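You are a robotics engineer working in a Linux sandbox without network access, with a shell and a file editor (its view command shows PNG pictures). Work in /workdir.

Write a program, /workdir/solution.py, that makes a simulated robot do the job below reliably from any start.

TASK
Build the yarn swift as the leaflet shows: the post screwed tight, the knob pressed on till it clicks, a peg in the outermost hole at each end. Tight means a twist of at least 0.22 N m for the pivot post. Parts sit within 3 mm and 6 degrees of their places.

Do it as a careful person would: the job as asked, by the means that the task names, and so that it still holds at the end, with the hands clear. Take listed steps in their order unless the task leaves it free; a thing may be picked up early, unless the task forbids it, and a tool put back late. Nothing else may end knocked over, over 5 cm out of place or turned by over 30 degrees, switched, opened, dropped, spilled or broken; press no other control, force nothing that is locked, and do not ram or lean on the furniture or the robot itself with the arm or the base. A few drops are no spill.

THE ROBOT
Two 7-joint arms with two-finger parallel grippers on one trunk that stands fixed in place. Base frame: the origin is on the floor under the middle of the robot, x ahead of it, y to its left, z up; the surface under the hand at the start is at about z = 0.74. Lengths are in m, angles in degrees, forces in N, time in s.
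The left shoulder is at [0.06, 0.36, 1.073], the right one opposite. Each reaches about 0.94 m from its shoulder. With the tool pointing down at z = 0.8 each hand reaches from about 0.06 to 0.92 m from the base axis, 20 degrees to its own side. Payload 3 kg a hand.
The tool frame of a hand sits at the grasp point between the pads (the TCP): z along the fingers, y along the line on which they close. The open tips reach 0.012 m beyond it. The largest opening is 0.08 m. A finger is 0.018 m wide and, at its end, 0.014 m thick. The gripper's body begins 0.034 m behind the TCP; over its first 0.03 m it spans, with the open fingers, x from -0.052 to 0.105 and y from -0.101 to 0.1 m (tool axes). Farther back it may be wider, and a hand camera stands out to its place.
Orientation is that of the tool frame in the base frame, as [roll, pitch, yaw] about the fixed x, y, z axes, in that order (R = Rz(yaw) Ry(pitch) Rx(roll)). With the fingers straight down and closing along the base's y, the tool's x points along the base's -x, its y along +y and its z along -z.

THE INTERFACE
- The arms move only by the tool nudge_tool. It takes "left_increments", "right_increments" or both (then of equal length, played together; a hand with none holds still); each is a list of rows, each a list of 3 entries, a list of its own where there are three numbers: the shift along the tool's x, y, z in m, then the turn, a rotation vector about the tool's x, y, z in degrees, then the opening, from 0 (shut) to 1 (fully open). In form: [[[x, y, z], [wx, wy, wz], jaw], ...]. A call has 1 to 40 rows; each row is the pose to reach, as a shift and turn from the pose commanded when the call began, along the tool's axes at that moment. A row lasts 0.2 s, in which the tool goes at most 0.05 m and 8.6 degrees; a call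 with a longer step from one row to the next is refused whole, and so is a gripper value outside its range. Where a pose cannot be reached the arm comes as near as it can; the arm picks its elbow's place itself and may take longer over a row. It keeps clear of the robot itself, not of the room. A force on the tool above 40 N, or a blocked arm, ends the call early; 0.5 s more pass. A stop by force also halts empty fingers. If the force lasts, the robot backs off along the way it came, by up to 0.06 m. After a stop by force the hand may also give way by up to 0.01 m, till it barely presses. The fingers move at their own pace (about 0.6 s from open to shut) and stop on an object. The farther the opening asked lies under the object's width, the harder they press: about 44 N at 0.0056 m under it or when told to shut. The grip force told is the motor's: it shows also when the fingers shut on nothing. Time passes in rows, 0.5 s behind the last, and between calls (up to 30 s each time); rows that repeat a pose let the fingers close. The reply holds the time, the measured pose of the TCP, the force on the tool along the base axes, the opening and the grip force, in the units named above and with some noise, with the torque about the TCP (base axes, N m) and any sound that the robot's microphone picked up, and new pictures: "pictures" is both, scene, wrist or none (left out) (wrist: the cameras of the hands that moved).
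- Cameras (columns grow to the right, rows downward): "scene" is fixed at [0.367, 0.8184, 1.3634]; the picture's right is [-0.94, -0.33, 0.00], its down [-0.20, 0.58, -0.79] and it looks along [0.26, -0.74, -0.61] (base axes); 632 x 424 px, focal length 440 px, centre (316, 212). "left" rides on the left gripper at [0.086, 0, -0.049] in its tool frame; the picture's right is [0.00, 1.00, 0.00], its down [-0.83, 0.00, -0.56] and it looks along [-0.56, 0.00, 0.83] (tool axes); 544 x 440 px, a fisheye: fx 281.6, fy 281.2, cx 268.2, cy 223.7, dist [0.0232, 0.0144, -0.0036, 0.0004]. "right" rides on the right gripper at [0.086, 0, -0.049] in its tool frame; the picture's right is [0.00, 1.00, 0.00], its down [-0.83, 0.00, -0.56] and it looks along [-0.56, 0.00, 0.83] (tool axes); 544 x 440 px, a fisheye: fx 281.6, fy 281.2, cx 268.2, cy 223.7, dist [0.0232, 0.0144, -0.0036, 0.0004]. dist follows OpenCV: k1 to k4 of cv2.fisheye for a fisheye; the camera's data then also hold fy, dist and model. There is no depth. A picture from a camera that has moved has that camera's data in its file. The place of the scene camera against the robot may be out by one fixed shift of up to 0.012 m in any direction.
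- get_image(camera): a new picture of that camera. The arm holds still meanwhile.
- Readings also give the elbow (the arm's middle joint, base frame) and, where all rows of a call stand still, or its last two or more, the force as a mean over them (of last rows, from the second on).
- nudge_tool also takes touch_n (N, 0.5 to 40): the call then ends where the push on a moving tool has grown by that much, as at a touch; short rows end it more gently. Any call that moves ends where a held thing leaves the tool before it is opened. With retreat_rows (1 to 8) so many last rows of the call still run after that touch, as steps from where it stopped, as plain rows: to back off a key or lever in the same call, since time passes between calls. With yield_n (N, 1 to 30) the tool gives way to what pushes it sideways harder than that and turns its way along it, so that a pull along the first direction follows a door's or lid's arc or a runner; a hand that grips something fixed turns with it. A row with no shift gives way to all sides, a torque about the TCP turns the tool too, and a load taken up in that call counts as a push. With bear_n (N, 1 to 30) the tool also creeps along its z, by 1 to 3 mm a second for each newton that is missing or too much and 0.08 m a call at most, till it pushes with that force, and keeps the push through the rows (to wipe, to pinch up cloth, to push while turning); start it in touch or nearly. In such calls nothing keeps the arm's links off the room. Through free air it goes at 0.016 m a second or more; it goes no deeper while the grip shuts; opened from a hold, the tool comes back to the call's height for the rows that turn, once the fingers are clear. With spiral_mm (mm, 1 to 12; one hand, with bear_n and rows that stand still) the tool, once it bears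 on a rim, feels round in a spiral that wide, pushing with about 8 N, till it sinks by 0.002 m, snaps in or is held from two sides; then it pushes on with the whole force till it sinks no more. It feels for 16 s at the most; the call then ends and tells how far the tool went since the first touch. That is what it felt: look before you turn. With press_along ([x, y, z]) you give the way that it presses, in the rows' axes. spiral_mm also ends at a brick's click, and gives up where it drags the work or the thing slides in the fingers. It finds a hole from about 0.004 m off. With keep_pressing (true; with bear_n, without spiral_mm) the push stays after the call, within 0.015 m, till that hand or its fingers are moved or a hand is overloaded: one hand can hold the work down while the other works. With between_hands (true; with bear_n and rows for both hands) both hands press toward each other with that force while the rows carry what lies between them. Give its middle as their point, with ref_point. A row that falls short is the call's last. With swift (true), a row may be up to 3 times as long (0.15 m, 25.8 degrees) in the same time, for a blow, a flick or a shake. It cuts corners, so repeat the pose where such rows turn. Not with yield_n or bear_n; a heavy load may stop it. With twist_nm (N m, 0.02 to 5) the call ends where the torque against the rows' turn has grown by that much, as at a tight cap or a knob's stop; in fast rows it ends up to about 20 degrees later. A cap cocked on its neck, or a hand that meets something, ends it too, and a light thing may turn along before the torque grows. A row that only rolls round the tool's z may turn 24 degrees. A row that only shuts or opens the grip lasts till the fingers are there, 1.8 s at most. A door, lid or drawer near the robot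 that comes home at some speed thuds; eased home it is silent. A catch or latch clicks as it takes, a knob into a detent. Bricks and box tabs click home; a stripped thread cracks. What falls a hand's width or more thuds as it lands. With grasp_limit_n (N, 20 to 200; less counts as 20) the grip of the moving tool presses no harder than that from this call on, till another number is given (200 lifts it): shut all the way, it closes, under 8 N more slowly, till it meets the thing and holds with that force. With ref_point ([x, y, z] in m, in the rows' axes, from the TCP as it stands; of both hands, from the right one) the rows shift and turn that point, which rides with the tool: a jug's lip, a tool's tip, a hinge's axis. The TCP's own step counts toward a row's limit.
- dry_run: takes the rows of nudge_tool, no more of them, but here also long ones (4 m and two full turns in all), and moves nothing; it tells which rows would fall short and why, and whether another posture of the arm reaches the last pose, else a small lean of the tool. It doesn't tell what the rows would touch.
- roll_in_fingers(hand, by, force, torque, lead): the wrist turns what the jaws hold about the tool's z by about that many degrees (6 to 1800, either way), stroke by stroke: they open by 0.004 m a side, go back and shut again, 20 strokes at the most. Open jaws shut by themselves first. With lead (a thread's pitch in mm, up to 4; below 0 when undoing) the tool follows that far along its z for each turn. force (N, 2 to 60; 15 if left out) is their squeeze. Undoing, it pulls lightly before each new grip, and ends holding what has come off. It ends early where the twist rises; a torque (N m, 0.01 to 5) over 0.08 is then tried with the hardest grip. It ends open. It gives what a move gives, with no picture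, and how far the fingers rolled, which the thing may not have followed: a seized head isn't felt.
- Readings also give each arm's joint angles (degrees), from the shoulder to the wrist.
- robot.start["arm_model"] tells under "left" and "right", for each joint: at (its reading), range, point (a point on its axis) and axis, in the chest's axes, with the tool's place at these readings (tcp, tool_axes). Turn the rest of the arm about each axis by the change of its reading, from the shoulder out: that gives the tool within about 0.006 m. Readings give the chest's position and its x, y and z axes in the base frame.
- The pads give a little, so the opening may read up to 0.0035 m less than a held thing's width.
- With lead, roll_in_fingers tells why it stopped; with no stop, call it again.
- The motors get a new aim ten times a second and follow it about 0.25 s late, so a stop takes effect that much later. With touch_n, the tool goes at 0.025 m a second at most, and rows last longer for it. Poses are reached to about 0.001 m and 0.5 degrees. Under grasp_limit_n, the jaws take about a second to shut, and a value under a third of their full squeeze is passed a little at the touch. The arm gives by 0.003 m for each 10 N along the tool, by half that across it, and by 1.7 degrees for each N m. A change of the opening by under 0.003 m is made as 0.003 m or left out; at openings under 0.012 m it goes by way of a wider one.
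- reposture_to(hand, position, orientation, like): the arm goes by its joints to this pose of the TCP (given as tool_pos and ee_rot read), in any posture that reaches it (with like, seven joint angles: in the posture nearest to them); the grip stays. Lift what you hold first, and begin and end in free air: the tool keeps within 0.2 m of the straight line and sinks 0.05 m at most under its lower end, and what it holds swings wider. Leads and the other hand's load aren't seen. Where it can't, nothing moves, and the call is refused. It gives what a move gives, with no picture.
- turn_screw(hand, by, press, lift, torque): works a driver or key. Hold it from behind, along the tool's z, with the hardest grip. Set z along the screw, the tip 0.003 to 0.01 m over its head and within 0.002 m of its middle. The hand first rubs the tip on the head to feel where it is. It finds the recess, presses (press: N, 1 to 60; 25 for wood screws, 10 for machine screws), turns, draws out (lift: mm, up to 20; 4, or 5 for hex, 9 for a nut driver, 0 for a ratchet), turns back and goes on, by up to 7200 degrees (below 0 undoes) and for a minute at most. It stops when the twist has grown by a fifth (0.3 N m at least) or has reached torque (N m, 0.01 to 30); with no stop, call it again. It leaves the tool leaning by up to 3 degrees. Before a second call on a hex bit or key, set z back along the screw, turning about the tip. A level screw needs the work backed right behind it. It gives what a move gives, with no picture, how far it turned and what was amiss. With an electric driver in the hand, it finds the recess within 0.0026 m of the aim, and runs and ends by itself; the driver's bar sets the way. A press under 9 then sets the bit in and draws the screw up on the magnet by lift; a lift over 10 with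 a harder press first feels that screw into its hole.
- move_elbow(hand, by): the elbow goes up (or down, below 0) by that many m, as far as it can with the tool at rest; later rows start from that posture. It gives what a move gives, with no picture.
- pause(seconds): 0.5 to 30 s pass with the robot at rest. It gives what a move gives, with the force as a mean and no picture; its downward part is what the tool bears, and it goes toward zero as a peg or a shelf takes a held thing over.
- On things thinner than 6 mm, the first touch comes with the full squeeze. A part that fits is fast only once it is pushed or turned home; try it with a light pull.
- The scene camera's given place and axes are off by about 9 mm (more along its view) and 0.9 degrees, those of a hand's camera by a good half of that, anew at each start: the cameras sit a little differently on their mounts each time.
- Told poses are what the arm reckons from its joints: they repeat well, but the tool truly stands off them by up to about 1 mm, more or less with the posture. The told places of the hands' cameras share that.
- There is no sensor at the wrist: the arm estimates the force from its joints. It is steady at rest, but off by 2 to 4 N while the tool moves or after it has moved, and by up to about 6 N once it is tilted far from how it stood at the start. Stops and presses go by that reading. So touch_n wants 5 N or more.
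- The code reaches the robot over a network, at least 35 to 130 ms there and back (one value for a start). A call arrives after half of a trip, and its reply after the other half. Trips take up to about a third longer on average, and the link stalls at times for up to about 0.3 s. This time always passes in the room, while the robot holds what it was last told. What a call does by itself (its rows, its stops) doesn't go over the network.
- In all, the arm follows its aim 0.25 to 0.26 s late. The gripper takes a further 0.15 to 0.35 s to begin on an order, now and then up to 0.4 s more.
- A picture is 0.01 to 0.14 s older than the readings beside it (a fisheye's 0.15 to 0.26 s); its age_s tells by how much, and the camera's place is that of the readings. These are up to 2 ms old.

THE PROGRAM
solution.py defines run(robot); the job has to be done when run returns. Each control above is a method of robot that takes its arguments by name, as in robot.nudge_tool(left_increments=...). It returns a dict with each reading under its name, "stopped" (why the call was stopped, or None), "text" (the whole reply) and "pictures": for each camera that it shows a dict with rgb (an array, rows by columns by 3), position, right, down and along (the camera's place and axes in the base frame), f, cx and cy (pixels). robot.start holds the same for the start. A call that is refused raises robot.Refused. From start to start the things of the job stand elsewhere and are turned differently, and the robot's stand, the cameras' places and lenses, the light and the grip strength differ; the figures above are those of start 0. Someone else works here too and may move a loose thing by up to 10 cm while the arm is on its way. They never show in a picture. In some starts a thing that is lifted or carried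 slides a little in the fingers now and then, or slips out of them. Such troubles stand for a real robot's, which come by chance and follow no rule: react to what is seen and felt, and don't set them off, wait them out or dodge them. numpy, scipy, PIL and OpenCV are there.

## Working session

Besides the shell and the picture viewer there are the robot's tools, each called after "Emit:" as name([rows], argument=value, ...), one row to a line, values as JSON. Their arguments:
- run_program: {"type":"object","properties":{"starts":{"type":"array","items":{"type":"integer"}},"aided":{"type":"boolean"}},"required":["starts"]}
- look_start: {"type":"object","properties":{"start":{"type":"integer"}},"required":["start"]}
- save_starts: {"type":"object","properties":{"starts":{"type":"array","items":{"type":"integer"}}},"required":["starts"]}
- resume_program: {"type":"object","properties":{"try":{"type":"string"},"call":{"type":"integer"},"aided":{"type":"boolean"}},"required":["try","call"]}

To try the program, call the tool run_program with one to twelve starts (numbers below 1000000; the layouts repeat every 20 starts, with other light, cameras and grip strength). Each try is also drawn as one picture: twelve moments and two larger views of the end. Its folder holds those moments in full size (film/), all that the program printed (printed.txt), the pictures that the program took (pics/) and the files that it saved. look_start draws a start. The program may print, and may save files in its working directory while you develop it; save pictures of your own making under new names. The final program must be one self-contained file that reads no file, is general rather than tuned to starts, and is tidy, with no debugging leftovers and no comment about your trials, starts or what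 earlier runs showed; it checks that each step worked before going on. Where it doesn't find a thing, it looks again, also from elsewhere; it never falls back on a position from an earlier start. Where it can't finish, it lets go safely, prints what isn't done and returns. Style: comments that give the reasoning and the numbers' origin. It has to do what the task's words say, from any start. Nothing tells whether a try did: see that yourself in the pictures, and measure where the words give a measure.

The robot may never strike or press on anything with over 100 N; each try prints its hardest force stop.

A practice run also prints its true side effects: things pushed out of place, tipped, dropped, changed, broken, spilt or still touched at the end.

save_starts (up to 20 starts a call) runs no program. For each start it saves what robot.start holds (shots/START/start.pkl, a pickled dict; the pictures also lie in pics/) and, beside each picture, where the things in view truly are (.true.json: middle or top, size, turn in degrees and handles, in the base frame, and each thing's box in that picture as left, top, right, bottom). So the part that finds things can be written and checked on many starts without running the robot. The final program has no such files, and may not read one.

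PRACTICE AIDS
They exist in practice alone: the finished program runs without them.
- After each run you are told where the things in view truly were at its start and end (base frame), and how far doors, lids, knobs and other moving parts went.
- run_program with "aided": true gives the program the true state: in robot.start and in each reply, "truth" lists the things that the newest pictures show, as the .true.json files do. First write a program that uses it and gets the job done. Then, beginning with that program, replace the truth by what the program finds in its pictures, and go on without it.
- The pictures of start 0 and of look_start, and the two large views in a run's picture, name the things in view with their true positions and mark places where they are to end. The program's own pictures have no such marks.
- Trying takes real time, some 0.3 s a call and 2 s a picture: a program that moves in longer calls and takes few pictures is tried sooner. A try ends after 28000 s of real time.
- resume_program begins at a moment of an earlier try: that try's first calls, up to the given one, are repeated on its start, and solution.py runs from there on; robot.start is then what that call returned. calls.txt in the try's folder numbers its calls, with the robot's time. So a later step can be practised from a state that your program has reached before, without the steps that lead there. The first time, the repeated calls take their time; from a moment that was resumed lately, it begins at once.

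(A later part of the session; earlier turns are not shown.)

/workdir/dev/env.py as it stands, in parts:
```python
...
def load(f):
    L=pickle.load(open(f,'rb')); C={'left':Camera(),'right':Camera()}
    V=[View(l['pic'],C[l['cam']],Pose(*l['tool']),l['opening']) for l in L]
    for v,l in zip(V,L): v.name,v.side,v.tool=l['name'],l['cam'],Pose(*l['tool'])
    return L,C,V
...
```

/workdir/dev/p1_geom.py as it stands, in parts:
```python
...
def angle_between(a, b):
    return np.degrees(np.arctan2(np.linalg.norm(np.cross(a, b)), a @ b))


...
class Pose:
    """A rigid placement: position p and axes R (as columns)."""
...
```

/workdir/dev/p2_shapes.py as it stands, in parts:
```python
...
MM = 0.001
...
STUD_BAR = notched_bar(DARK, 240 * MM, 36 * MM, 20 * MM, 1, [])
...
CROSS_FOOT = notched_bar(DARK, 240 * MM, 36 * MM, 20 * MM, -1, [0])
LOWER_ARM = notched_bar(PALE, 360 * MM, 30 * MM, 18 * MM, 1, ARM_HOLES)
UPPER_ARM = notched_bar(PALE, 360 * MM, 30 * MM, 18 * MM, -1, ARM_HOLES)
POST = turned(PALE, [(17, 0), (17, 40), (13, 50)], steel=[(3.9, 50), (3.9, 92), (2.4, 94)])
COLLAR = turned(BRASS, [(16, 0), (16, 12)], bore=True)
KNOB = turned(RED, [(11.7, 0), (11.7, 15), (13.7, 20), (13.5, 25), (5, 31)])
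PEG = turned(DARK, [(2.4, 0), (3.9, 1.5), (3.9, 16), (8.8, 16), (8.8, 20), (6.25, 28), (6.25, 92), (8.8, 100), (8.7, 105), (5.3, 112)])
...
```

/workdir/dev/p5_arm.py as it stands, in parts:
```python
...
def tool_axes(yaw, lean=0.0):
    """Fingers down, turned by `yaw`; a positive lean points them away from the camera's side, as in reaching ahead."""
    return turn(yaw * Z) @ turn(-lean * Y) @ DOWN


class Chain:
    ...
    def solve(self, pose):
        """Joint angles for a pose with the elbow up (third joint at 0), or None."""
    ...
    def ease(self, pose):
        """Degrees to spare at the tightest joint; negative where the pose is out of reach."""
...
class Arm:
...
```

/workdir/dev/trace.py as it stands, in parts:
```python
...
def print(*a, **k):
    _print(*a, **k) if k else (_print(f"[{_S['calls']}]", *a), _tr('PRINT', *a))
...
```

Emit:
run_program(starts=[40,41,42,44,47,48,49,50,51,57,58,59], aided=true)

```text
start 40: the program ran to its end; ended at 1048 s after 477 calls; force stops 0; side effects: none; picture: runs/021_start40/film.png
truly, at the start (base frame, m): studded foot bar middle [0.704, 0.068, 0.758], turned -109.0 degrees; cross foot middle [0.64, 0.278, 0.76], turned -25.0 degrees; bearing collar middle [0.507, -0.187, 0.751], turned -97.0 degrees; notched arm middle [0.726, 0.469, 0.762], turned -8.0 degrees; notched arm middle [0.717, 0.402, 0.762], turned -8.0 degrees; yarn peg middle [0.657, -0.199, 0.803], turned -97.0 degrees; yarn peg middle [0.651, -0.243, 0.803], turned -97.0 degrees; yarn peg middle [0.645, -0.288, 0.803], turned -97.0 degrees; yarn peg middle [0.639, -0.333, 0.803], turned -97.0 degrees; pivot post middle [0.556, -0.314, 0.792], turned -97.0 degrees; axle knob middle [0.499, -0.246, 0.76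], turned -97.0 degrees; blue peg tray middle [0.569, -0.255, 0.751], turned -97.0 degrees; blue arm tray middle [0.716, 0.398, 0.746], turned -98.0 degrees
truly, at the end (base frame, m): studded foot bar middle [0.645, 0.052, 0.758], turned -107.0 degrees; cross foot middle [0.645, 0.052, 0.752], turned -18.0 degrees; bearing collar middle [0.645, 0.052, 0.819], turned -95.0 degrees; notched arm middle [0.645, 0.052, 0.834], turned 72.0 degrees; notched arm middle [0.645, 0.052, 0.834], turned -18.0 degrees; yarn peg middle [0.694, 0.207, 0.883], turned -104.0 degrees; yarn peg middle [0.596, -0.103, 0.883], turned -102.0 degrees; yarn peg middle [0.49, 0.102, 0.883], turned -100.0 degrees; yarn peg middle [0.8, 0.003, 0.883], turned -102.0 degrees; pivot post middle [0.645, 0.052, 0.81], turned -97.0 degrees; axle knob middle [0.645, 0.052, 0.86], turned -91.0 degrees; blue peg tray middle [0.569, -0.256, 0.751], turned -98.0 degrees; blue arm tray middle [0.716, 0.398, 0.746], turned -98.0 degrees
[193] screwing the post down: the post does not go down
[441] putting in peg 4: the peg is not where it was
[477] The swift is built.

start 41: the program ran to its end; ended at 860 s after 413 calls; force stops 0; side effects: none; picture: runs/021_start41/film.png
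truly, at the start (base frame, m): studded foot bar middle [0.606, -0.039, 0.758], turned -125.0 degrees; cross foot middle [0.577, 0.173, 0.751], turned -19.0 degrees; bearing collar middle [0.434, -0.272, 0.751], turned -103.0 degrees; notched arm middle [0.754, 0.429, 0.749], turned -13.0 degrees; notched arm middle [0.678, 0.31, 0.762], turned -13.0 degrees; yarn peg middle [0.582, -0.298, 0.803], turned -103.0 degrees; yarn peg middle [0.572, -0.341, 0.803], turned -103.0 degrees; yarn peg middle [0.562, -0.385, 0.803], turned -103.0 degrees; yarn peg middle [0.552, -0.429, 0.803], turned -103.0 degrees; pivot post middle [0.471, -0.403, 0.792], turned -103.0 degrees; axle knob middle [0.421, -0.33, 0.76], turned -103.0 degrees; blue peg tray middle [0.489, -0.346, 0.751], turned -103.0 degrees; blue arm tray middle [0.677, 0.306, 0.746], turned -103.0 degrees
truly, at the end (base frame, m): studded foot bar middle [0.606, -0.039, 0.758], turned -125.0 degrees; cross foot middle [0.606, -0.039, 0.752], turned -35.0 degrees; notched arm middle [0.606, -0.039, 0.834], turned 55.0 degrees; notched arm middle [0.607, -0.039, 0.834], turned -35.0 degrees; yarn peg middle [0.514, -0.173, 0.883], turned -109.0 degrees; yarn peg middle [0.741, -0.132, 0.883], turned -107.0 degrees; yarn peg middle [0.699, 0.095, 0.883], turned -95.0 degrees; yarn peg middle [0.473, 0.054, 0.883], turned -108.0 degrees; pivot post middle [0.606, -0.039, 0.81], turned -117.0 degrees; axle knob middle [0.606, -0.039, 0.86], turned -104.0 degrees; blue peg tray middle [0.489, -0.346, 0.751], turned -103.0 degrees; blue arm tray middle [0.677, 0.306, 0.746], turned -103.0 degrees
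[413] The swift is built.

start 42: the program ran to its end; ended at 1150 s after 555 calls; force stops 0; side effects: none; picture: runs/021_start42/film.png
truly, at the start (base frame, m): studded foot bar middle [0.583, 0.006, 0.758], turned -111.0 degrees; cross foot middle [0.458, 0.194, 0.759], turned -93.0 degrees; bearing collar middle [0.414, -0.24, 0.751], turned -74.0 degrees; notched arm middle [0.592, 0.493, 0.749], turned -6.0 degrees; notched arm middle [0.562, 0.337, 0.762], turned -6.0 degrees; yarn peg middle [0.556, -0.191, 0.803], turned -74.0 degrees; yarn peg middle [0.569, -0.234, 0.803], turned -74.0 degrees; yarn peg middle [0.581, -0.277, 0.803], turned -74.0 degrees; yarn peg middle [0.594, -0.321, 0.803], turned -74.0 degrees; pivot post middle [0.51, -0.337, 0.792], turned -74.0 degrees; axle knob middle [0.431, -0.298, 0.76], turned -74.0 degrees; blue peg tray middle [0.498, -0.278, 0.751], turned -74.0 degrees; blue arm tray middle [0.562, 0.333, 0.746], turned -96.0 degrees
truly, at the end (base frame, m): studded foot bar middle [0.568, 0.023, 0.758], turned -106.0 degrees; cross foot middle [0.568, 0.023, 0.752], turned -17.0 degrees; notched arm middle [0.568, 0.023, 0.834], turned -107.0 degrees; notched arm middle [0.568, 0.022, 0.834], turned -17.0 degrees; yarn peg middle [0.724, -0.025, 0.883], turned -74.0 degrees; yarn peg middle [0.615, 0.179, 0.883], turned -106.0 degrees; yarn peg middle [0.412, 0.07, 0.883], turned -70.0 degrees; yarn peg middle [0.522, -0.134, 0.883], turned -79.0 degrees; pivot post middle [0.568, 0.023, 0.81], turned -56.0 degrees; axle knob middle [0.568, 0.023, 0.86], turned -78.0 degrees; blue arm tray middle [0.562, 0.333, 0.746], turned -96.0 degrees; blue peg tray middle [0.498, -0.278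, 0.751], turned -74.0 degrees
[159] screwing the post down: the post does not go down
[249] screwing the post down: the post does not go down
[555] The swift is built.

start 44: the program ran to its end; ended at 841 s after 354 calls; force stops 0; side effects: none; picture: runs/021_start44/film.png
truly, at the start (base frame, m): studded foot bar middle [0.681, 0.048, 0.758], turned -86.0 degrees; cross foot middle [0.624, 0.317, 0.764], turned 15.0 degrees; bearing collar middle [0.606, -0.2, 0.751], turned -79.0 degrees; notched arm middle [0.566, 0.577, 0.758], turned -148.0 degrees; notched arm middle [0.622, 0.436, 0.762], turned 6.0 degrees; yarn peg middle [0.752, -0.164, 0.803], turned -79.0 degrees; yarn peg middle [0.761, -0.208, 0.803], turned -79.0 degrees; yarn peg middle [0.769, -0.252, 0.803], turned -79.0 degrees; yarn peg middle [0.778, -0.297, 0.803], turned -79.0 degrees; pivot post middle [0.693, -0.305, 0.792], turned -79.0 degrees; axle knob middle [0.618, -0.259, 0.76], turned -79.0 degrees; blue peg tray middle [0.686, -0.246, 0.751], turned -79.0 degrees; blue arm tray middle [0.623, 0.432, 0.746], turned -84.0 degrees; yarn swift leaflet middle [1.009, 0.098, 0.873], turned -88.0 degrees
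truly, at the end (base frame, m): studded foot bar middle [0.651, 0.033, 0.758], turned -85.0 degrees; cross foot middle [0.651, 0.033, 0.752], turned 4.0 degrees; bearing collar middle [0.606, -0.2, 0.751], turned -79.0 degrees; notched arm middle [0.566, 0.577, 0.758], turned -148.0 degrees; notched arm middle [0.622, 0.436, 0.762], turned 6.0 degrees; yarn peg middle [0.752, -0.164, 0.803], turned -79.0 degrees; yarn peg middle [0.761, -0.208, 0.803], turned -79.0 degrees; yarn peg middle [0.769, -0.252, 0.803], turned -79.0 degrees; yarn peg middle [0.778, -0.297, 0.803], turned -79.0 degrees; pivot post middle [0.651, 0.033, 0.81], turned -53.0 degrees; axle knob middle [0.618, -0.259, 0.76], turned -79.0 degrees; blue arm tray middle [0.623, 0.432, 0.746], turned -84.0 degrees
[195] screwing the post down: the post does not go down
[256] tightening the post: the left hand did not get to its place (it fell short)
[275] tightening the post: the left hand did not get to its place (it fell short)
[295] tightening the post: the left hand did not get to its place (it fell short)
[315] tightening the post: the left hand did not get to its place (it fell short)
[334] tightening the post: the left hand did not get to its place (it fell short)
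[353] tightening the post: the left hand did not get to its place (it fell short)
[354] Not done: tightening the post; putting on the collar; putting on the lower arm; putting on the upper arm; putting on the knob; pressing the knob on; putting in peg 1; putting in peg 2; putting in peg 3; putting in peg 4; checking the knob

start 47: the program ran to its end; ended at 1313 s after 634 calls; force stops 0; side effects: none; picture: runs/021_start47/film.png
truly, at the start (base frame, m): studded foot bar middle [0.606, 0.12, 0.758], turned -97.0 degrees; cross foot middle [0.649, 0.328, 0.758], turned 7.0 degrees; bearing collar middle [0.477, -0.149, 0.751], turned -100.0 degrees; notched arm middle [0.533, 0.622, 0.757], turned -15.0 degrees; notched arm middle [0.567, 0.465, 0.762], turned 3.0 degrees; yarn peg middle [0.627, -0.166, 0.803], turned -100.0 degrees; yarn peg middle [0.619, -0.211, 0.803], turned -100.0 degrees; yarn peg middle [0.612, -0.255, 0.803], turned -100.0 degrees; yarn peg middle [0.604, -0.299, 0.803], turned -100.0 degrees; pivot post middle [0.522, -0.278, 0.792], turned -100.0 degrees; axle knob middle [0.467, -0.208, 0.76], turned -100.0 degrees; blue peg tray middle [0.537, -0.22, 0.751], turned -100.0 degrees; yarn swift leaflet middle [0.932, 0.138, 0.873], turned -96.0 degrees; blue arm tray middle [0.567, 0.461, 0.746], turned -87.0 degrees
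truly, at the end (base frame, m): studded foot bar middle [0.594, 0.121, 0.758], turned -86.0 degrees; cross foot middle [0.594, 0.121, 0.752], turned 3.0 degrees; bearing collar middle [0.594, 0.121, 0.819], turned -106.0 degrees; notched arm middle [0.594, 0.121, 0.834], turned -87.0 degrees; notched arm middle [0.594, 0.121, 0.834], turned 3.0 degrees; yarn peg middle [0.757, 0.129, 0.883], turned -100.0 degrees; yarn peg middle [0.602, -0.042, 0.883], turned -94.0 degrees; yarn peg middle [0.431, 0.113, 0.883], turned -93.0 degrees; yarn peg middle [0.586, 0.283, 0.883], turned -102.0 degrees; pivot post middle [0.594, 0.121, 0.81], turned -96.0 degrees; axle knob middle [0.594, 0.121, 0.86], turned -107.0 degrees; blue arm tray middle [0.567, 0.461, 0.746], turned -87.0 degrees; blue peg tray middle [0.536, -0.219, 0.751], turned -99.0 degrees
[173] screwing the post down: the post does not go down
[251] screwing the post down: the post does not go down
[324] screwing the post down: the post does not go down
[634] The swift is built.

start 48: the program ran to its end; ended at 1031 s after 467 calls; force stops 0; side effects: none; picture: runs/021_start48/film.png
truly, at the start (base frame, m): studded foot bar middle [0.586, 0.071, 0.758], turned -102.0 degrees; cross foot middle [0.502, 0.177, 0.751], turned -75.0 degrees; bearing collar middle [0.44, -0.188, 0.751], turned -104.0 degrees; notched arm middle [0.681, 0.511, 0.762], turned 151.0 degrees; notched arm middle [0.63, 0.404, 0.762], turned -10.0 degrees; yarn peg middle [0.588, -0.217, 0.803], turned -104.0 degrees; yarn peg middle [0.577, -0.261, 0.803], turned -104.0 degrees; yarn peg middle [0.566, -0.304, 0.803], turned -104.0 degrees; yarn peg middle [0.555, -0.348, 0.803], turned -104.0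 degrees; pivot post middle [0.474, -0.32, 0.792], turned -104.0 degrees; axle knob middle [0.426, -0.246, 0.76], turned -104.0 degrees; blue peg tray middle [0.494, -0.263, 0.751], turned -104.0 degrees; yarn swift leaflet middle [0.907, -0.024, 0.873], turned -102.0 degrees; blue arm tray middle [0.629, 0.4, 0.746], turned -100.0 degrees
truly, at the end (base frame, m): studded foot bar middle [0.585, 0.074, 0.758], turned -101.0 degrees; cross foot middle [0.585, 0.074, 0.752], turned -12.0 degrees; bearing collar middle [0.585, 0.075, 0.819], turned -108.0 degrees; notched arm middle [0.585, 0.075, 0.834], turned 77.0 degrees; notched arm middle [0.585, 0.075, 0.834], turned -11.0 degrees; yarn peg middle [0.425, 0.106, 0.883], turned -111.0 degrees; yarn peg middle [0.55, -0.085, 0.883], turned -102.0 degrees; yarn peg middle [0.745, 0.043, 0.883], turned -154.0 degrees; yarn peg middle [0.621, 0.234, 0.883], turned -102.0 degrees; pivot post middle [0.585, 0.074, 0.81], turned -91.0 degrees; axle knob middle [0.585, 0.074, 0.86], turned -105.0 degrees; blue peg tray middle [0.494, -0.263, 0.751], turned -104.0 degrees; blue arm tray middle [0.629, 0.4, 0.746], turned -100.0 degrees
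[176] screwing the post down: the post does not go down
[270] putting on the collar: the fingers missed the collar
[467] The swift is built.

start 49: the program ran to its end; ended at 855 s after 358 calls; force stops 0; side effects: none; picture: runs/021_start49/film.png
truly, at the start (base frame, m): studded foot bar middle [0.479, 0.105, 0.758], turned -101.0 degrees; cross foot middle [0.458, 0.303, 0.764], turned -159.0 degrees; bearing collar middle [0.419, -0.184, 0.751], turned -75.0 degrees; notched arm middle [0.431, 0.525, 0.749], turned -164.0 degrees; notched arm middle [0.449, 0.396, 0.762], turned 15.0 degrees; yarn peg middle [0.562, -0.139, 0.803], turned -75.0 degrees; yarn peg middle [0.573, -0.182, 0.803], turned -75.0 degrees; yarn peg middle [0.585, -0.226, 0.803], turned -75.0 degrees; yarn peg middle [0.596, -0.269, 0.803], turned -75.0 degrees; pivot post middle [0.512, -0.284, 0.792], turned -75.0 degrees; axle knob middle [0.434, -0.242, 0.76], turned -75.0 degrees; blue peg tray middle [0.502, -0.224, 0.751], turned -75.0 degrees; yarn swift leaflet middle [0.832, 0.134, 0.873], turned -79.0 degrees; blue arm tray middle [0.45, 0.392, 0.746], turned -75.0 degrees
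truly, at the end (base frame, m): 
[58] crossing the foot bars: the left hand did not get to its place (stopped in row 6 (left hand): the held thing left the tool; the commanded pose is now the measured one)
[121] crossing the foot bars: the cross foot does not show in the fingers
[182] crossing the foot bars: the foot is not where it was
[238] crossing the foot bars: the cross foot does not show in the fingers
[291] crossing the foot bars: the foot is not where it was
[346] crossing the foot bars: the cross foot does not show in the fingers
[358] Not done: crossing the foot bars; standing the post on the stud; screwing the post down; tightening the post; putting on the collar; putting on the lower arm; putting on the upper arm; putting on the knob; pressing the knob on; putting in peg 1; putting in peg 2; putting in peg 3; putting in peg 4; checking the knob

start 50: the program ran to its end; ended at 738 s after 317 calls; force stops 0; side effects: none; picture: runs/021_start50/film.png
truly, at the start (base frame, m): studded foot bar middle [0.734, 0.08, 0.758], turned -106.0 degrees; cross foot middle [0.68, 0.186, 0.758], turned -101.0 degrees; bearing collar middle [0.559, -0.191, 0.751], turned -117.0 degrees; notched arm middle [0.857, 0.333, 0.762], turned -10.0 degrees; notched arm middle [0.819, 0.398, 0.762], turned -7.0 degrees; yarn peg middle [0.696, -0.252, 0.803], turned -117.0 degrees; yarn peg middle [0.676, -0.292, 0.803], turned -117.0 degrees; yarn peg middle [0.656, -0.332, 0.803], turned -117.0 degrees; yarn peg middle [0.636, -0.372, 0.803], turned -117.0 degrees; pivot post middle [0.563, -0.327, 0.792], turned -117.0 degrees; axle knob middle [0.532, -0.244, 0.76], turned -117.0 degrees
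truly, at the end (base frame, m): studded foot bar middle [0.674, 0.006, 0.758], turned -166.0 degrees; cross foot middle [0.674, 0.006, 0.752], turned 104.0 degrees; bearing collar middle [0.559, -0.191, 0.751], turned -117.0 degrees; notched arm middle [0.857, 0.333, 0.762], turned -10.0 degrees; notched arm middle [0.819, 0.398, 0.762], turned -7.0 degrees; yarn peg middle [0.696, -0.252, 0.803], turned -117.0 degrees; yarn peg middle [0.676, -0.292, 0.803], turned -117.0 degrees; yarn peg middle [0.656, -0.332, 0.803], turned -117.0 degrees; yarn peg middle [0.636, -0.372, 0.803], turned -117.0 degrees; pivot post middle [0.674, 0.006, 0.812], turned 13.0 degrees; axle knob middle [0.532, -0.244, 0.76], turned -117.0 degrees; blue peg tray middle [0.595, -0.276, 0.751], turned -117.0 degrees
[188] screwing the post down: the post does not go down
[221] tightening the post: no hand can get at the post
[241] tightening the post: no hand can get at the post
[260] tightening the post: no hand can get at the post
[278] tightening the post: no hand can get at the post
[297] tightening the post: no hand can get at the post
[316] tightening the post: no hand can get at the post
[317] Not done: tightening the post; putting on the collar; putting on the lower arm; putting on the upper arm; putting on the knob; pressing the knob on; putting in peg 1; putting in peg 2; putting in peg 3; putting in peg 4; checking the knob

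start 51: the program ran to its end; ended at 422 s after 154 calls; force stops 0; side effects: none; picture: runs/021_start51/film.png
truly, at the start (base frame, m): studded foot bar middle [0.645, 0.054, 0.758], turned -121.0 degrees; cross foot middle [0.779, 0.078, 0.751], turned 66.0 degrees; bearing collar middle [0.496, -0.172, 0.751], turned -131.0 degrees; notched arm middle [0.761, 0.499, 0.749], turned -9.0 degrees; notched arm middle [0.695, 0.357, 0.762], turned -14.0 degrees; yarn peg middle [0.614, -0.264, 0.803], turned -131.0 degrees; yarn peg middle [0.585, -0.298, 0.803], turned -131.0 degrees; yarn peg middle [0.555, -0.332, 0.803], turned -131.0 degrees; yarn peg middle [0.526, -0.366, 0.803], turned -131.0 degrees; pivot post middle [0.467, -0.305, 0.792], turned -131.0 degrees; axle knob middle [0.457, -0.217, 0.76], turned -131.0 degrees; blue peg tray middle [0.51, -0.263, 0.751], turned -131.0 degrees; blue arm tray middle [0.694, 0.353, 0.746], turned -104.0 degrees
truly, at the end (base frame, m): studded foot bar middle [0.645, 0.054, 0.758], turned -121.0 degrees; cross foot middle [0.777, 0.003, 0.751], turned 66.0 degrees; bearing collar middle [0.496, -0.172, 0.751], turned -131.0 degrees; notched arm middle [0.761, 0.499, 0.749], turned -9.0 degrees; notched arm middle [0.695, 0.357, 0.762], turned -14.0 degrees; yarn peg middle [0.614, -0.264, 0.803], turned -131.0 degrees; yarn peg middle [0.585, -0.298, 0.803], turned -131.0 degrees; yarn peg middle [0.555, -0.332, 0.803], turned -131.0 degrees; yarn peg middle [0.526, -0.366, 0.803], turned -131.0 degrees; pivot post middle [0.467, -0.305, 0.792], turned -131.0 degrees; axle knob middle [0.457, -0.217, 0.76], turned -131.0 degrees; blue peg tray middle [0.51, -0.263, 0.751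], turned -131.0 degrees; blue arm tray middle [0.694, 0.353, 0.746], turned -104.0 degrees
[55] crossing the foot bars: a finger met something on the way down
[75] crossing the foot bars: the left hand did not get to its place (it fell short)
[94] crossing the foot bars: the left hand did not get to its place (it fell short)
[114] crossing the foot bars: the left hand did not get to its place (it fell short)
[133] crossing the foot bars: the left hand did not get to its place (it fell short)
[152] crossing the foot bars: the left hand did not get to its place (it fell short)
[154] Not done: crossing the foot bars; standing the post on the stud; screwing the post down; tightening the post; putting on the collar; putting on the lower arm; putting on the upper arm; putting on the knob; pressing the knob on; putting in peg 1; putting in peg 2; putting in peg 3; putting in peg 4; checking the knob

start 57: the program ran to its end; ended at 1280 s after 562 calls; force stops 0; side effects: none; picture: runs/021_start57/film.png
truly, at the start (base frame, m): studded foot bar middle [0.733, -0.009, 0.758], turned -118.0 degrees; cross foot middle [0.636, 0.162, 0.759], turned 91.0 degrees; bearing collar middle [0.49, -0.211, 0.751], turned -93.0 degrees; notched arm middle [0.821, 0.5, 0.758], turned 134.0 degrees; notched arm middle [0.785, 0.342, 0.762], turned -14.0 degrees; yarn peg middle [0.64, -0.21, 0.803], turned -93.0 degrees; yarn peg middle [0.638, -0.255, 0.803], turned -93.0 degrees; yarn peg middle [0.636, -0.3, 0.803], turned -93.0 degrees; yarn peg middle [0.634, -0.345, 0.803], turned -93.0 degrees; pivot post middle [0.549, -0.334, 0.792], turned -93.0 degrees; axle knob middle [0.487, -0.271, 0.76], turned -93.0 degrees; blue peg tray middle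 [0.557, -0.274, 0.751], turned -93.0 degrees; blue arm tray middle [0.784, 0.338, 0.746], turned -104.0 degrees
truly, at the end (base frame, m): studded foot bar middle [0.67, -0.013, 0.758], turned -131.0 degrees; cross foot middle [0.67, -0.013, 0.752], turned 139.0 degrees; bearing collar middle [0.49, -0.211, 0.751], turned -93.0 degrees; notched arm middle [0.821, 0.5, 0.758], turned 134.0 degrees; notched arm middle [0.785, 0.342, 0.762], turned -14.0 degrees; yarn peg middle [0.64, -0.21, 0.803], turned -93.0 degrees; yarn peg middle [0.638, -0.255, 0.803], turned -93.0 degrees; yarn peg middle [0.636, -0.3, 0.803], turned -93.0 degrees; yarn peg middle [0.634, -0.345, 0.803], turned -93.0 degrees; pivot post middle [0.67, -0.013, 0.81], turned -80.0 degrees; axle knob middle [0.487, -0.271, 0.76], turned -93.0 degrees; blue peg tray middle [0.557, -0.274, 0.751], turned -93.0 degrees
[157] screwing the post down: the post does not go down
[235] screwing the post down: the post does not go down
[321] screwing the post down: the post does not go down
[401] screwing the post down: the post does not go down
[466] tightening the post: no hand can get at the post
[487] tightening the post: no hand can get at the post
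[505] tightening the post: no hand can get at the post
[523] tightening the post: no hand can get at the post
[543] tightening the post: no hand can get at the post
[561] tightening the post: no hand can get at the post
[562] Not done: tightening the post; putting on the collar; putting on the lower arm; putting on the upper arm; putting on the knob; pressing the knob on; putting in peg 1; putting in peg 2; putting in peg 3; putting in peg 4; checking the knob

start 58: the program ran to its end; ended at 1122 s after 507 calls; force stops 0; side effects: none; picture: runs/021_start58/film.png
truly, at the start (base frame, m): studded foot bar middle [0.631, 0.016, 0.758], turned -79.0 degrees; cross foot middle [0.661, 0.541, 0.756], turned 171.0 degrees; bearing collar middle [0.415, -0.213, 0.751], turned -85.0 degrees; notched arm middle [0.707, 0.471, 0.762], turned -9.0 degrees; notched arm middle [0.697, 0.404, 0.762], turned -9.0 degrees; yarn peg middle [0.564, -0.194, 0.803], turned -85.0 degrees; yarn peg middle [0.568, -0.239, 0.803], turned -85.0 degrees; yarn peg middle [0.571, -0.283, 0.803], turned -85.0 degrees; yarn peg middle [0.575, -0.328, 0.803], turned -85.0 degrees; pivot post middle [0.49, -0.328, 0.792], turned -85.0 degrees; axle knob middle [0.42, -0.273, 0.76], turned -85.0 degrees; blue peg tray middle [0.49, -0.267, 0.751], turned -85.0 degrees; blue arm tray middle [0.696, 0.4, 0.746], turned -99.0 degrees; yarn swift leaflet middle [0.942, -0.023, 0.873], turned -97.0 degrees
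truly, at the end (base frame, m): studded foot bar middle [0.633, 0.018, 0.758], turned -78.0 degrees; cross foot middle [0.633, 0.018, 0.752], turned -168.0 degrees; bearing collar middle [0.634, 0.018, 0.819], turned -84.0 degrees; notched arm middle [0.633, 0.017, 0.834], turned -78.0 degrees; notched arm middle [0.633, 0.018, 0.834], turned 12.0 degrees; yarn peg middle [0.793, 0.051, 0.883], turned -92.0 degrees; yarn peg middle [0.667, -0.142, 0.883], turned -89.0 degrees; yarn peg middle [0.599, 0.177, 0.883], turned -81.0 degrees; yarn peg middle [0.474, -0.016, 0.883], turned -74.0 degrees; pivot post middle [0.633, 0.018, 0.81], turned -74.0 degrees; axle knob middle [0.633, 0.018, 0.86], turned -84.0 degrees; blue peg tray middle [0.49, -0.267, 0.751], turned -85.0 degrees; blue arm tray middle [0.696, 0.4, 0.746], turned -99.0 degrees
[85] standing the post on the stud: the right hand did not get to its place (it fell short)
[87] standing the post on the stud: the right hand did not get to its place (it fell short)
[229] screwing the post down: the post does not go down
[301] putting on the collar: the collar is not where it was
[507] The swift is built.

start 59: the program ran to its end; ended at 1028 s after 488 calls; force stops 0; side effects: none; picture: runs/021_start59/film.png
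truly, at the start (base frame, m): studded foot bar middle [0.57, 0.127, 0.758], turned -61.0 degrees; cross foot middle [0.418, 0.2, 0.759], turned -68.0 degrees; bearing collar middle [0.516, -0.205, 0.751], turned -49.0 degrees; notched arm middle [0.425, 0.568, 0.749], turned 19.0 degrees; notched arm middle [0.472, 0.395, 0.762], turned 23.0 degrees; yarn peg middle [0.625, -0.102, 0.803], turned -49.0 degrees; yarn peg middle [0.654, -0.136, 0.803], turned -49.0 degrees; yarn peg middle [0.683, -0.17, 0.803], turned -49.0 degrees; yarn peg middle [0.713, -0.204, 0.803], turned -49.0 degrees; pivot post middle [0.643, -0.254, 0.792], turned -49.0 degrees; axle knob middle [0.555, -0.25, 0.76], turned -49.0 degrees; blue peg tray middle [0.608, -0.205, 0.751], turned -49.0 degrees; blue arm tray middle [0.473, 0.391, 0.746], turned -67.0 degrees; yarn swift leaflet middle [0.904, 0.202, 0.873], turned -79.0 degrees
truly, at the end (base frame, m): studded foot bar middle [0.572, 0.126, 0.758], turned -57.0 degrees; cross foot middle [0.572, 0.125, 0.752], turned -148.0 degrees; bearing collar middle [0.572, 0.126, 0.819], turned -43.0 degrees; notched arm middle [0.572, 0.126, 0.834], turned -57.0 degrees; notched arm middle [0.572, 0.126, 0.834], turned 33.0 degrees; yarn peg middle [0.709, 0.214, 0.883], turned -48.0 degrees; yarn peg middle [0.484, 0.264, 0.883], turned -49.0 degrees; yarn peg middle [0.435, 0.038, 0.883], turned -48.0 degrees; yarn peg middle [0.66, -0.011, 0.883], turned -51.0 degrees; pivot post middle [0.572, 0.126, 0.81], turned -50.0 degrees; axle knob middle [0.572, 0.126, 0.86], turned -42.0 degrees; blue arm tray middle [0.473, 0.391, 0.746], turned -67.0 degrees
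[59] crossing the foot bars: the cross foot cannot be put on as it is held
[320] putting on the upper arm: the upper arm is not where it was
[488] The swift is built.
```

```bash
cd /workdir; grep -E "twist|post_rise [0-9-]|torque|PRINT" runs/021_start42/trace.txt | cut -c1-110 | head -50; sed -n '/tightening/,+25p' runs/021_start44/trace.txt | grep -v "^     " | head -20 | cut -c1-400
```

```text
[114 t263 c82] nudge_tool ['stopped in row 15 (right hand): the torque grew by the amount asked; the commanded
[115 t264 c82] twist True [568.   20.8 837.1] y163.6 up[0.2 0.2]
[120 t273 c82] post_rise 5.07
[127 t286 c83] nudge_tool ['stopped in row 3 (right hand): the torque grew by the amount asked; the commanded 
[128 t287 c83] twist True [569.1  20.6 838.5] y-34.7 up[0.  0.2]
[133 t300 c84] post_rise 5.06
[140 t313 c85] nudge_tool ['stopped in row 3 (right hand): the torque grew by the amount asked; the commanded 
[141 t314 c85] twist True [568.8  20.6 838.2] y-42.0 up[0.1 0.3]
[146 t327 c86] post_rise 5.03
[153 t341 c87] nudge_tool ['stopped in row 7 (right hand): the torque grew by the amount asked; the commanded 
[154 t343 c87] twist True [568.8  20.8 837.4] y-72.4 up[0.2 0.2]
[159 t354 c88] post_rise 4.91
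[159 t354 c88] PRINT screwing the post down: the post does not go down
[188 t430 c106] twist False [568.9  21.  838.1] y135.1 up[ 0.4 -0.1]
[192 t439 c106] nudge_tool ['stopped in row 3 (right hand): the torque grew by the amount asked; the commanded
[193 t440 c106] twist True [569.2  21.3 838.4] y-83.8 up[ 0.3 -0.1]
[198 t451 c106] post_rise 4.26
[207 t471 c108] twist False [569.   21.1 837.2] y179.8 up[ 0.2 -0. ]
[211 t484 c108] nudge_tool ['stopped in row 20 (right hand): the torque grew by the amount asked; the commande
[212 t485 c108] twist True [569.1  20.9 836.6] y-173.6 up[ 0.2 -0.1]
[217 t494 c108] post_rise 3.24
[224 t509 c109] nudge_tool ['stopped in row 10 (right hand): the torque grew by the amount asked; the commande
[225 t511 c109] twist True [569.3  21.1 836.1] y-96.0 up[0.  0.2]
[230 t521 c110] post_rise 3.01
[239 t542 c111] twist False [569.5  21.7 835.6] y-179.8 up[0.2 0. ]
[243 t551 c111] nudge_tool ['stopped in row 8 (right hand): the torque grew by the amount asked; the commanded
[244 t552 c111] twist True [569.7  20.9 836.3] y-77.1 up[0.3 0.2]
[249 t563 c111] post_rise 2.44
[249 t563 c111] PRINT screwing the post down: the post does not go down
[279 t640 c130] twist False [569.2  21.5 834.6] y90.0 up[-0.1  0. ]
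[283 t649 c130] nudge_tool ['stopped in row 5 (left hand): the torque grew by the amount asked; the commanded 
[284 t651 c130] twist True [569.8  21.6 835.3] y-142.5 up[-0.3 -0.1]
[289 t662 c130] post_rise 1.56
[299 t686 c131] twist False [569.7  22.2 833.9] y119.9 up[-0.1 -0. ]
[305 t700 c131] twist False [569.1  22.  833.9] y120.2 up[-0.2 -0. ]
[309 t711 c131] nudge_tool ['stopped in row 13 (right hand): the torque grew by the amount asked; the commande
[310 t712 c131] twist True [569.9  22.3 834.6] y-172.3 up[0.1 0.1]
[315 t721 c132] post_rise 0.56
[324 t747 c133] nudge_tool ['stopped in row 3 (left hand): the torque grew by the amount asked; the commanded 
[325 t748 c133] twist True [570.2  24.1 794.9] y-122.4 up[-21.7 -34.1]
[333 t760 c133] nudge_tool ['stopped in row 2 (left hand): the torque grew by the amount asked; the commanded 
[334 t762 c133] twist True [571.   23.4 795.5] y-120.1 up[-20.4 -35. ]
[339 t774 c134] post_rise 0.41
[555 t1150 c181] PRINT The swift is built.
[256 t572 c115] PRINT tightening the post: the left hand did not get to its place (it fell short)
[273 t600 c118] fit#44 track_foot<identify [62, 63, 64] True STUD_BAR [651.2  33.1 762.5] y-85.7 up[0.  0.2] 0.91 0.98 0.92
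[273 t600 c131] identify 
[275 t624 c131] nudge_tool ['left hand out of reach, approached as far as the arm can: row 17 (row 17: the arm is stretched; short by 0.017 m and 3.0 degrees)'] None
[275 t624 c131] PRINT tightening the post: the left hand did not get to its place (it fell short)
[293 t653 c136] fit#45 track_foot<identify [70, 71, 72] True STUD_BAR [651.   33.5 762. ] y-85.6 up[0.1 0.2] 0.93 0.98 0.90
[293 t653 c149] identify 
[295 t677 c149] PRINT tightening the post: the left hand did not get to its place (it fell short)
[312 t705 c154] fit#46 track_foot<identify [78, 79, 80] True STUD_BAR [651.2  33.3 762.7] y-85.6 up[0.  0.2] 0.92 0.98 0.93
[312 t705 c167] identify 
[315 t732 c168] nudge_tool ['left hand out of reach, approached as far as the arm can: row 18 (row 18: the arm is stretched; short by 0.015 m and 3.0 degrees)'] None
[315 t732 c168] PRINT tightening the post: the left hand did not get to its place (it fell short)
[332 t760 c172] fit#47 track_foot<identify [86, 87, 88] True STUD_BAR [651.3  33.1 762.5] y-85.7 up[-0.   0.2] 0.91 0.98 0.93
[332 t760 c185] identify 
[334 t785 c185] PRINT tightening the post: the left hand did not get to its place (it fell short)
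[351 t812 c190] fit#48 track_foot<identify [94, 95, 96] True STUD_BAR [651.   33.4 762. ] y-85.6 up[0.1 0.3] 0.93 0.98 0.94
[351 t812 c203] identify 
[353 t837 c203] nudge_tool ['left hand out of reach, approached as far as the arm can: row 18 (row 18: the arm is stretched; short by 0.016 m and 3.0 degrees)'] None
[353 t837 c203] PRINT tightening the post: the left hand did not get to its place (it fell short)
[354 t841 c203] PRINT Not done: tightening the post; putting on the collar; putting on the lower arm; putting on the upper arm; putting on the knob; pressing the knob on; putting in peg 1; putting in peg 2; putting in peg 3; putting in peg 4; checking the knob
```

```bash
cd /workdir; for s in 51 58; do sed -n '/calibrate \[(/,$p' runs/021_start$s/trace.txt | grep -vE "^     (PEG|KNOB|POST|COLL|UPP|LOW|ARM)" | head -24 | cut -c1-330; echo; done
```

```text
[45 t99 c75] calibrate [(array([-3. ,  0.6,  5.5]), array([-0.4, -0.1, -0.1])), (array([ 1.7, -2.4,  2.3]), array([ 0.6,  0.4, -0.2]))]
[51 t144 c75] fit#4 settle<pick [20, 21] True CROSS_FOOT [779.1  79.  764.2] y66.4 up[-1.1  0.2] 0.91
[51 t144 c76] choose_grip cross foot cost 1.7 left [33.  0. -5.] y180.0 up[0. 0.] firm True
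[53 t148 c76] fit#5 pick<add [22] True CROSS_FOOT [778.7  78.4 764.3] y66.4 up[-0.8  0.3] 1.00
[55 t151 c76] nudge_tool ["stopped in row 10 (left hand): the force on the tool changed by as much as was asked; the commanded pose now lies on the row's line, as far along as the tool got"] stopped in row 10 (left hand): the force on the tool changed by as much as was asked; the commanded pose now lies on the row's line, as far
[55 t151 c76] PRINT crossing the foot bars: a finger met something on the way down
[73 t180 c97] identify 
     STUD_BAR [645.4  53.7 763.4] y59.1 up[-0.5  0.2]
     CROSS_FOOT [778.3   2.4 763.8] y66.3 up[-0.4  0.2]
     LEAFLET [849. -59. 740.] y-9.0 up[0. 0.]
[75 t207 c97] nudge_tool ['left hand out of reach, approached as far as the arm can: row 15 (row 15: the arm is stretched; short by 0.018 m and 3.0 degrees)'] None
[75 t207 c97] PRINT crossing the foot bars: the left hand did not get to its place (it fell short)
[92 t233 c116] identify 
     STUD_BAR [645.5  53.8 763.3] y59.1 up[ 0.1 -0.2]
     CROSS_FOOT [778.3   2.5 763.7] y66.3 up[-0.3  0. ]
     LEAFLET [849. -68. 740.] y-9.0 up[0. 0.]
[94 t258 c116] nudge_tool ['left hand out of reach, approached as far as the arm can: row 15 (row 15: the arm is stretched; short by 0.018 m and 3.0 degrees)'] None
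[94 t258 c116] PRINT crossing the foot bars: the left hand did not get to its place (it fell short)
[111 t284 c136] identify 
     STUD_BAR [645.5  53.9 763.2] y59.1 up[-0.1 -0. ]
     CROSS_FOOT [778.2   2.5 763.5] y66.3 up[-0.5  0.1]
     LEAFLET [849. -62. 740.] y-9.0 up[0. 0.]
[114 t311 c136] nudge_tool ['left hand out of reach, approached as far as the arm can: row 15 (row 15: the arm is stretched; short by 0.018 m and 3.0 degrees)'] None
[114 t311 c136] PRINT crossing the foot bars: the left hand did not get to its place (it fell short)

[44 t102 c74] calibrate [(array([ 3.8, -7.4, -7.1]), array([ 0.3,  0.2, -0.4])), (array([-0.5, -1.1,  5.5]), array([-0. , -0.1, -0.2]))]
[49 t145 c74] fit#4 settle<pick [20, 21] True CROSS_FOOT [661.4 544.3 766.8] y-8.5 up[ 2.7 17.5] 0.98
[49 t145 c75] choose_grip cross foot cost 3.3 left [33.  0.  0.] y180.0 up[0. 0.] firm True
[51 t152 c75] fit#5 pick<add [22] True CROSS_FOOT [661.7 544.5 767.2] y-8.6 up[ 2.7 17.6] 0.79
[53 t156 c75] reach_down err [ 0.3 -0.1 -0. ]
[55 t160 c75] take cross foot at [694.4 539.6 767.1] y171.4 up[ -2.7 -17.6] opening 35.6 grip [32.6 -0.1 -0.1] y179.9 up[0.  0.1] j [-25.4  46.8   6.7  90.6  13.9  52.8 -38.2]
[57 t164 c76] fit#6 check_grip<g [23] True CROSS_FOOT [623.4  54.6 812.6] y11.2 up[-0.2  0.7] 0.89
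[57 t164 c76] check_grip opening 35.6 grip [33.  -0.3  0.1] y179.9 up[-0.2  0.5]
[57 t164 c76] fit#7 track_foot<track [23] True STUD_BAR [631.5  16.4 762.9] y-78.8 up[ 0.  -0.1] 0.97
[66 t175 c76] sink short 1.4 lag 1.4 err [0.4 0.3] [664.2  23.3 763.6] y-168.9 up[-0.2  0.6] j [30.5 50.1 -1.5 89.8  1.2 40.5 39.8] F [0.  1.7 1.6]
[70 t179 c76] fit#8 track_foot<track [24] True STUD_BAR [631.4  16.3 762.8] y-78.7 up[-0.  0.] 0.97
[70 t179 c76] fit#9 sits<g [24] 0.92 CROSS_FOOT [629.8  16.1 763.1] y11.1 up[-0.2 -0.3] 0.92
[70 t179 c76] sits cross foot True goal [631.4  16.3 763. ] y11.3 up[0. 0.]
[70 t179 c77] choose_grip post cost 0.0 right [ 0.  0. 70.] y180.0 up[0. 0.] firm True
[73 t189 c77] fit#10 pick<add [25] True POST [ 490.  -327.6  745.4] y-3.2 up[0.2 0.1] 1.00
[75 t194 c77] reach_down err [-0.2  0.1  0. ]
[77 t197 c77] take post at [ 490.2 -327.5  815.4] y176.8 up[-0. -0.] opening 7.8 grip [-0.3 -0.2 70.1] y-179.8 up[0.1 0.2] j [-42.4  11.6  43.  149.7 -19.8  23.1  21.4]
[79 t202 c78] fit#11 check_grip<g [26] True POST [627.4  18.  807.6] y-4.3 up[-2.7  0.2] 0.86
[79 t202 c78] check_grip opening 7.8 grip [ 4.3  0.7 64.7] y-179.5 up[2.7 0.2]
[79 t202 c78] fit#12 track_foot<track [26] True STUD_BAR [631.1  16.8 762.7] y-79.0 up[-0.   0.1] 0.98 0.92
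[81 t206 c79] sink short 15.7 lag 5.8 err [0.9 0.8] [639.3  16.1 847.1] y176.7 up[-2.6  0.5] j [ -0.1  50.8  41.1  89.3 -35.6  56.   55.1] F [ 0.2  1.5 11.7]
[84 t210 c80] fit#13 check_grip<g [27] True POST [629.5  17.2 803.1] y-4.3 up[-0.8  0.1] 0.77
[84 t210 c80] check_grip opening 7.8 grip [ 6.   1.8 62.7] y-179.1 up[3.8 0.1]
[84 t210 c80] fit#14 track_foot<track [27] True STUD_BAR [631.2  17.1 762.5] y-78.9 up[-0.   0.1] 0.98 0.94
```

```bash
cd /workdir; cat > dev/cmp.py <<'E'
# cmp.py runs/021_*  : fitted positions against the truth
exec(open('/workdir/dev/env.py').read())
np.set_printoptions(precision=1)
NM=dict(STUD_BAR='studded foot bar',CROSS_FOOT='cross foot',LOWER_ARM='notched arm',UPPER_ARM='notched arm',POST='pivot post',COLLAR='bearing collar',KNOB='axle knob',PEG='yarn peg')
MID=dict(STUD_BAR=-4.5,CROSS_FOOT=-11.5,LOWER_ARM=-9,UPPER_ARM=-9,POST=47,COLLAR=6,KNOB=15.5,PEG=56)
lim=float(os.environ.get('LIM',2.5)); E={}
for d in sys.argv[1:]:
    if not os.path.exists(d+'/log.pkl'): continue
    L=pickle.load(open(d+'/log.pkl','rb'))
    for i,f in enumerate(L['fits']):
        if f['who'][0]=='calibrate' or not f['views']: continue
        n,p,R=f['parts'][0]; tr=L['views'][f['views'][-1]]['truth']; tr=tr['things'] if isinstance(tr,dict) else tr
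        c=p+R[:,2]*MID[n]*MM; T=[t for t in tr if t['name']==NM[n]]
        if not T: continue
        t=min(T,key=lambda t:np.linalg.norm(c-t['centre'])); e=(c-t['centre'])*1000
        if np.linalg.norm(e)>lim: print(d[-7:],i,f['who'][0],n,e,'tilt',round(angle_between(R[:,2],Z)),t['tilt'])
        if np.linalg.norm(e)<10:
            tool=L['views'][f['views'][-1]]['tool'][1]
            E.setdefault((f['who'][0],n),[]).append(e@tool)
for k in sorted(E): e=np.array(E[k]); print(k,len(e),'mean',e.mean(0),'sd',e.std(0))
E
python dev/cmp.py runs/021_*
```

```text
Traceback (most recent call last):
  File "/workdir/dev/cmp.py", line 13, in <module>
    c=p+R[:,2]*MID[n]*MM; T=[t for t in tr if t['name']==NM[n]]
               ~~~^^^
KeyError: 'ARM_TRAY'
```

```bash
cd /workdir; cat > dev/t14.py <<'E'
exec(open('/workdir/dev/env.py').read())
np.set_printoptions(precision=0)
class R: start=pickle.load(open('shots/10/start.pkl','rb'))
a=Arm(R,'right',[])
print(a.chain.limits.T)
for yaw in range(-90,271,30):
    p=Pose([.674,.006,.795],tool_axes(yaw,-45)); print(yaw,a.chain.solve(p),round(a.chain.ease(p)))
E
python dev/t14.py
```

```text
[[-164.  -99. -164.    6. -164.  -33. -209.]
 [ 164.   99.  164.  174.  164.  179.  119.]]
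-90 [25. 48.  0. 93. 72. 42. 58.] 3
-60 [21. 57.  0. 74. 49. 67. 53.] 22
-30 None -90
0 None -90
30 None -90
60 None -90
90 None -90
120 [ 40.  58.   0.  73. -48.  68. -53.] 22
150 [ 37.  49.   0.  92. -70.  44. -57.] 5
180 [  30.   46.    0.   97. -100.   21.  -57.] -25
210 [  31.   50.    0.  109.    2.  -25. -181.] 8
240 [ 32.  46.   0.  97. 102.  20.  56.] -27
270 [25. 48.  0. 93. 72. 42. 58.] 3
```

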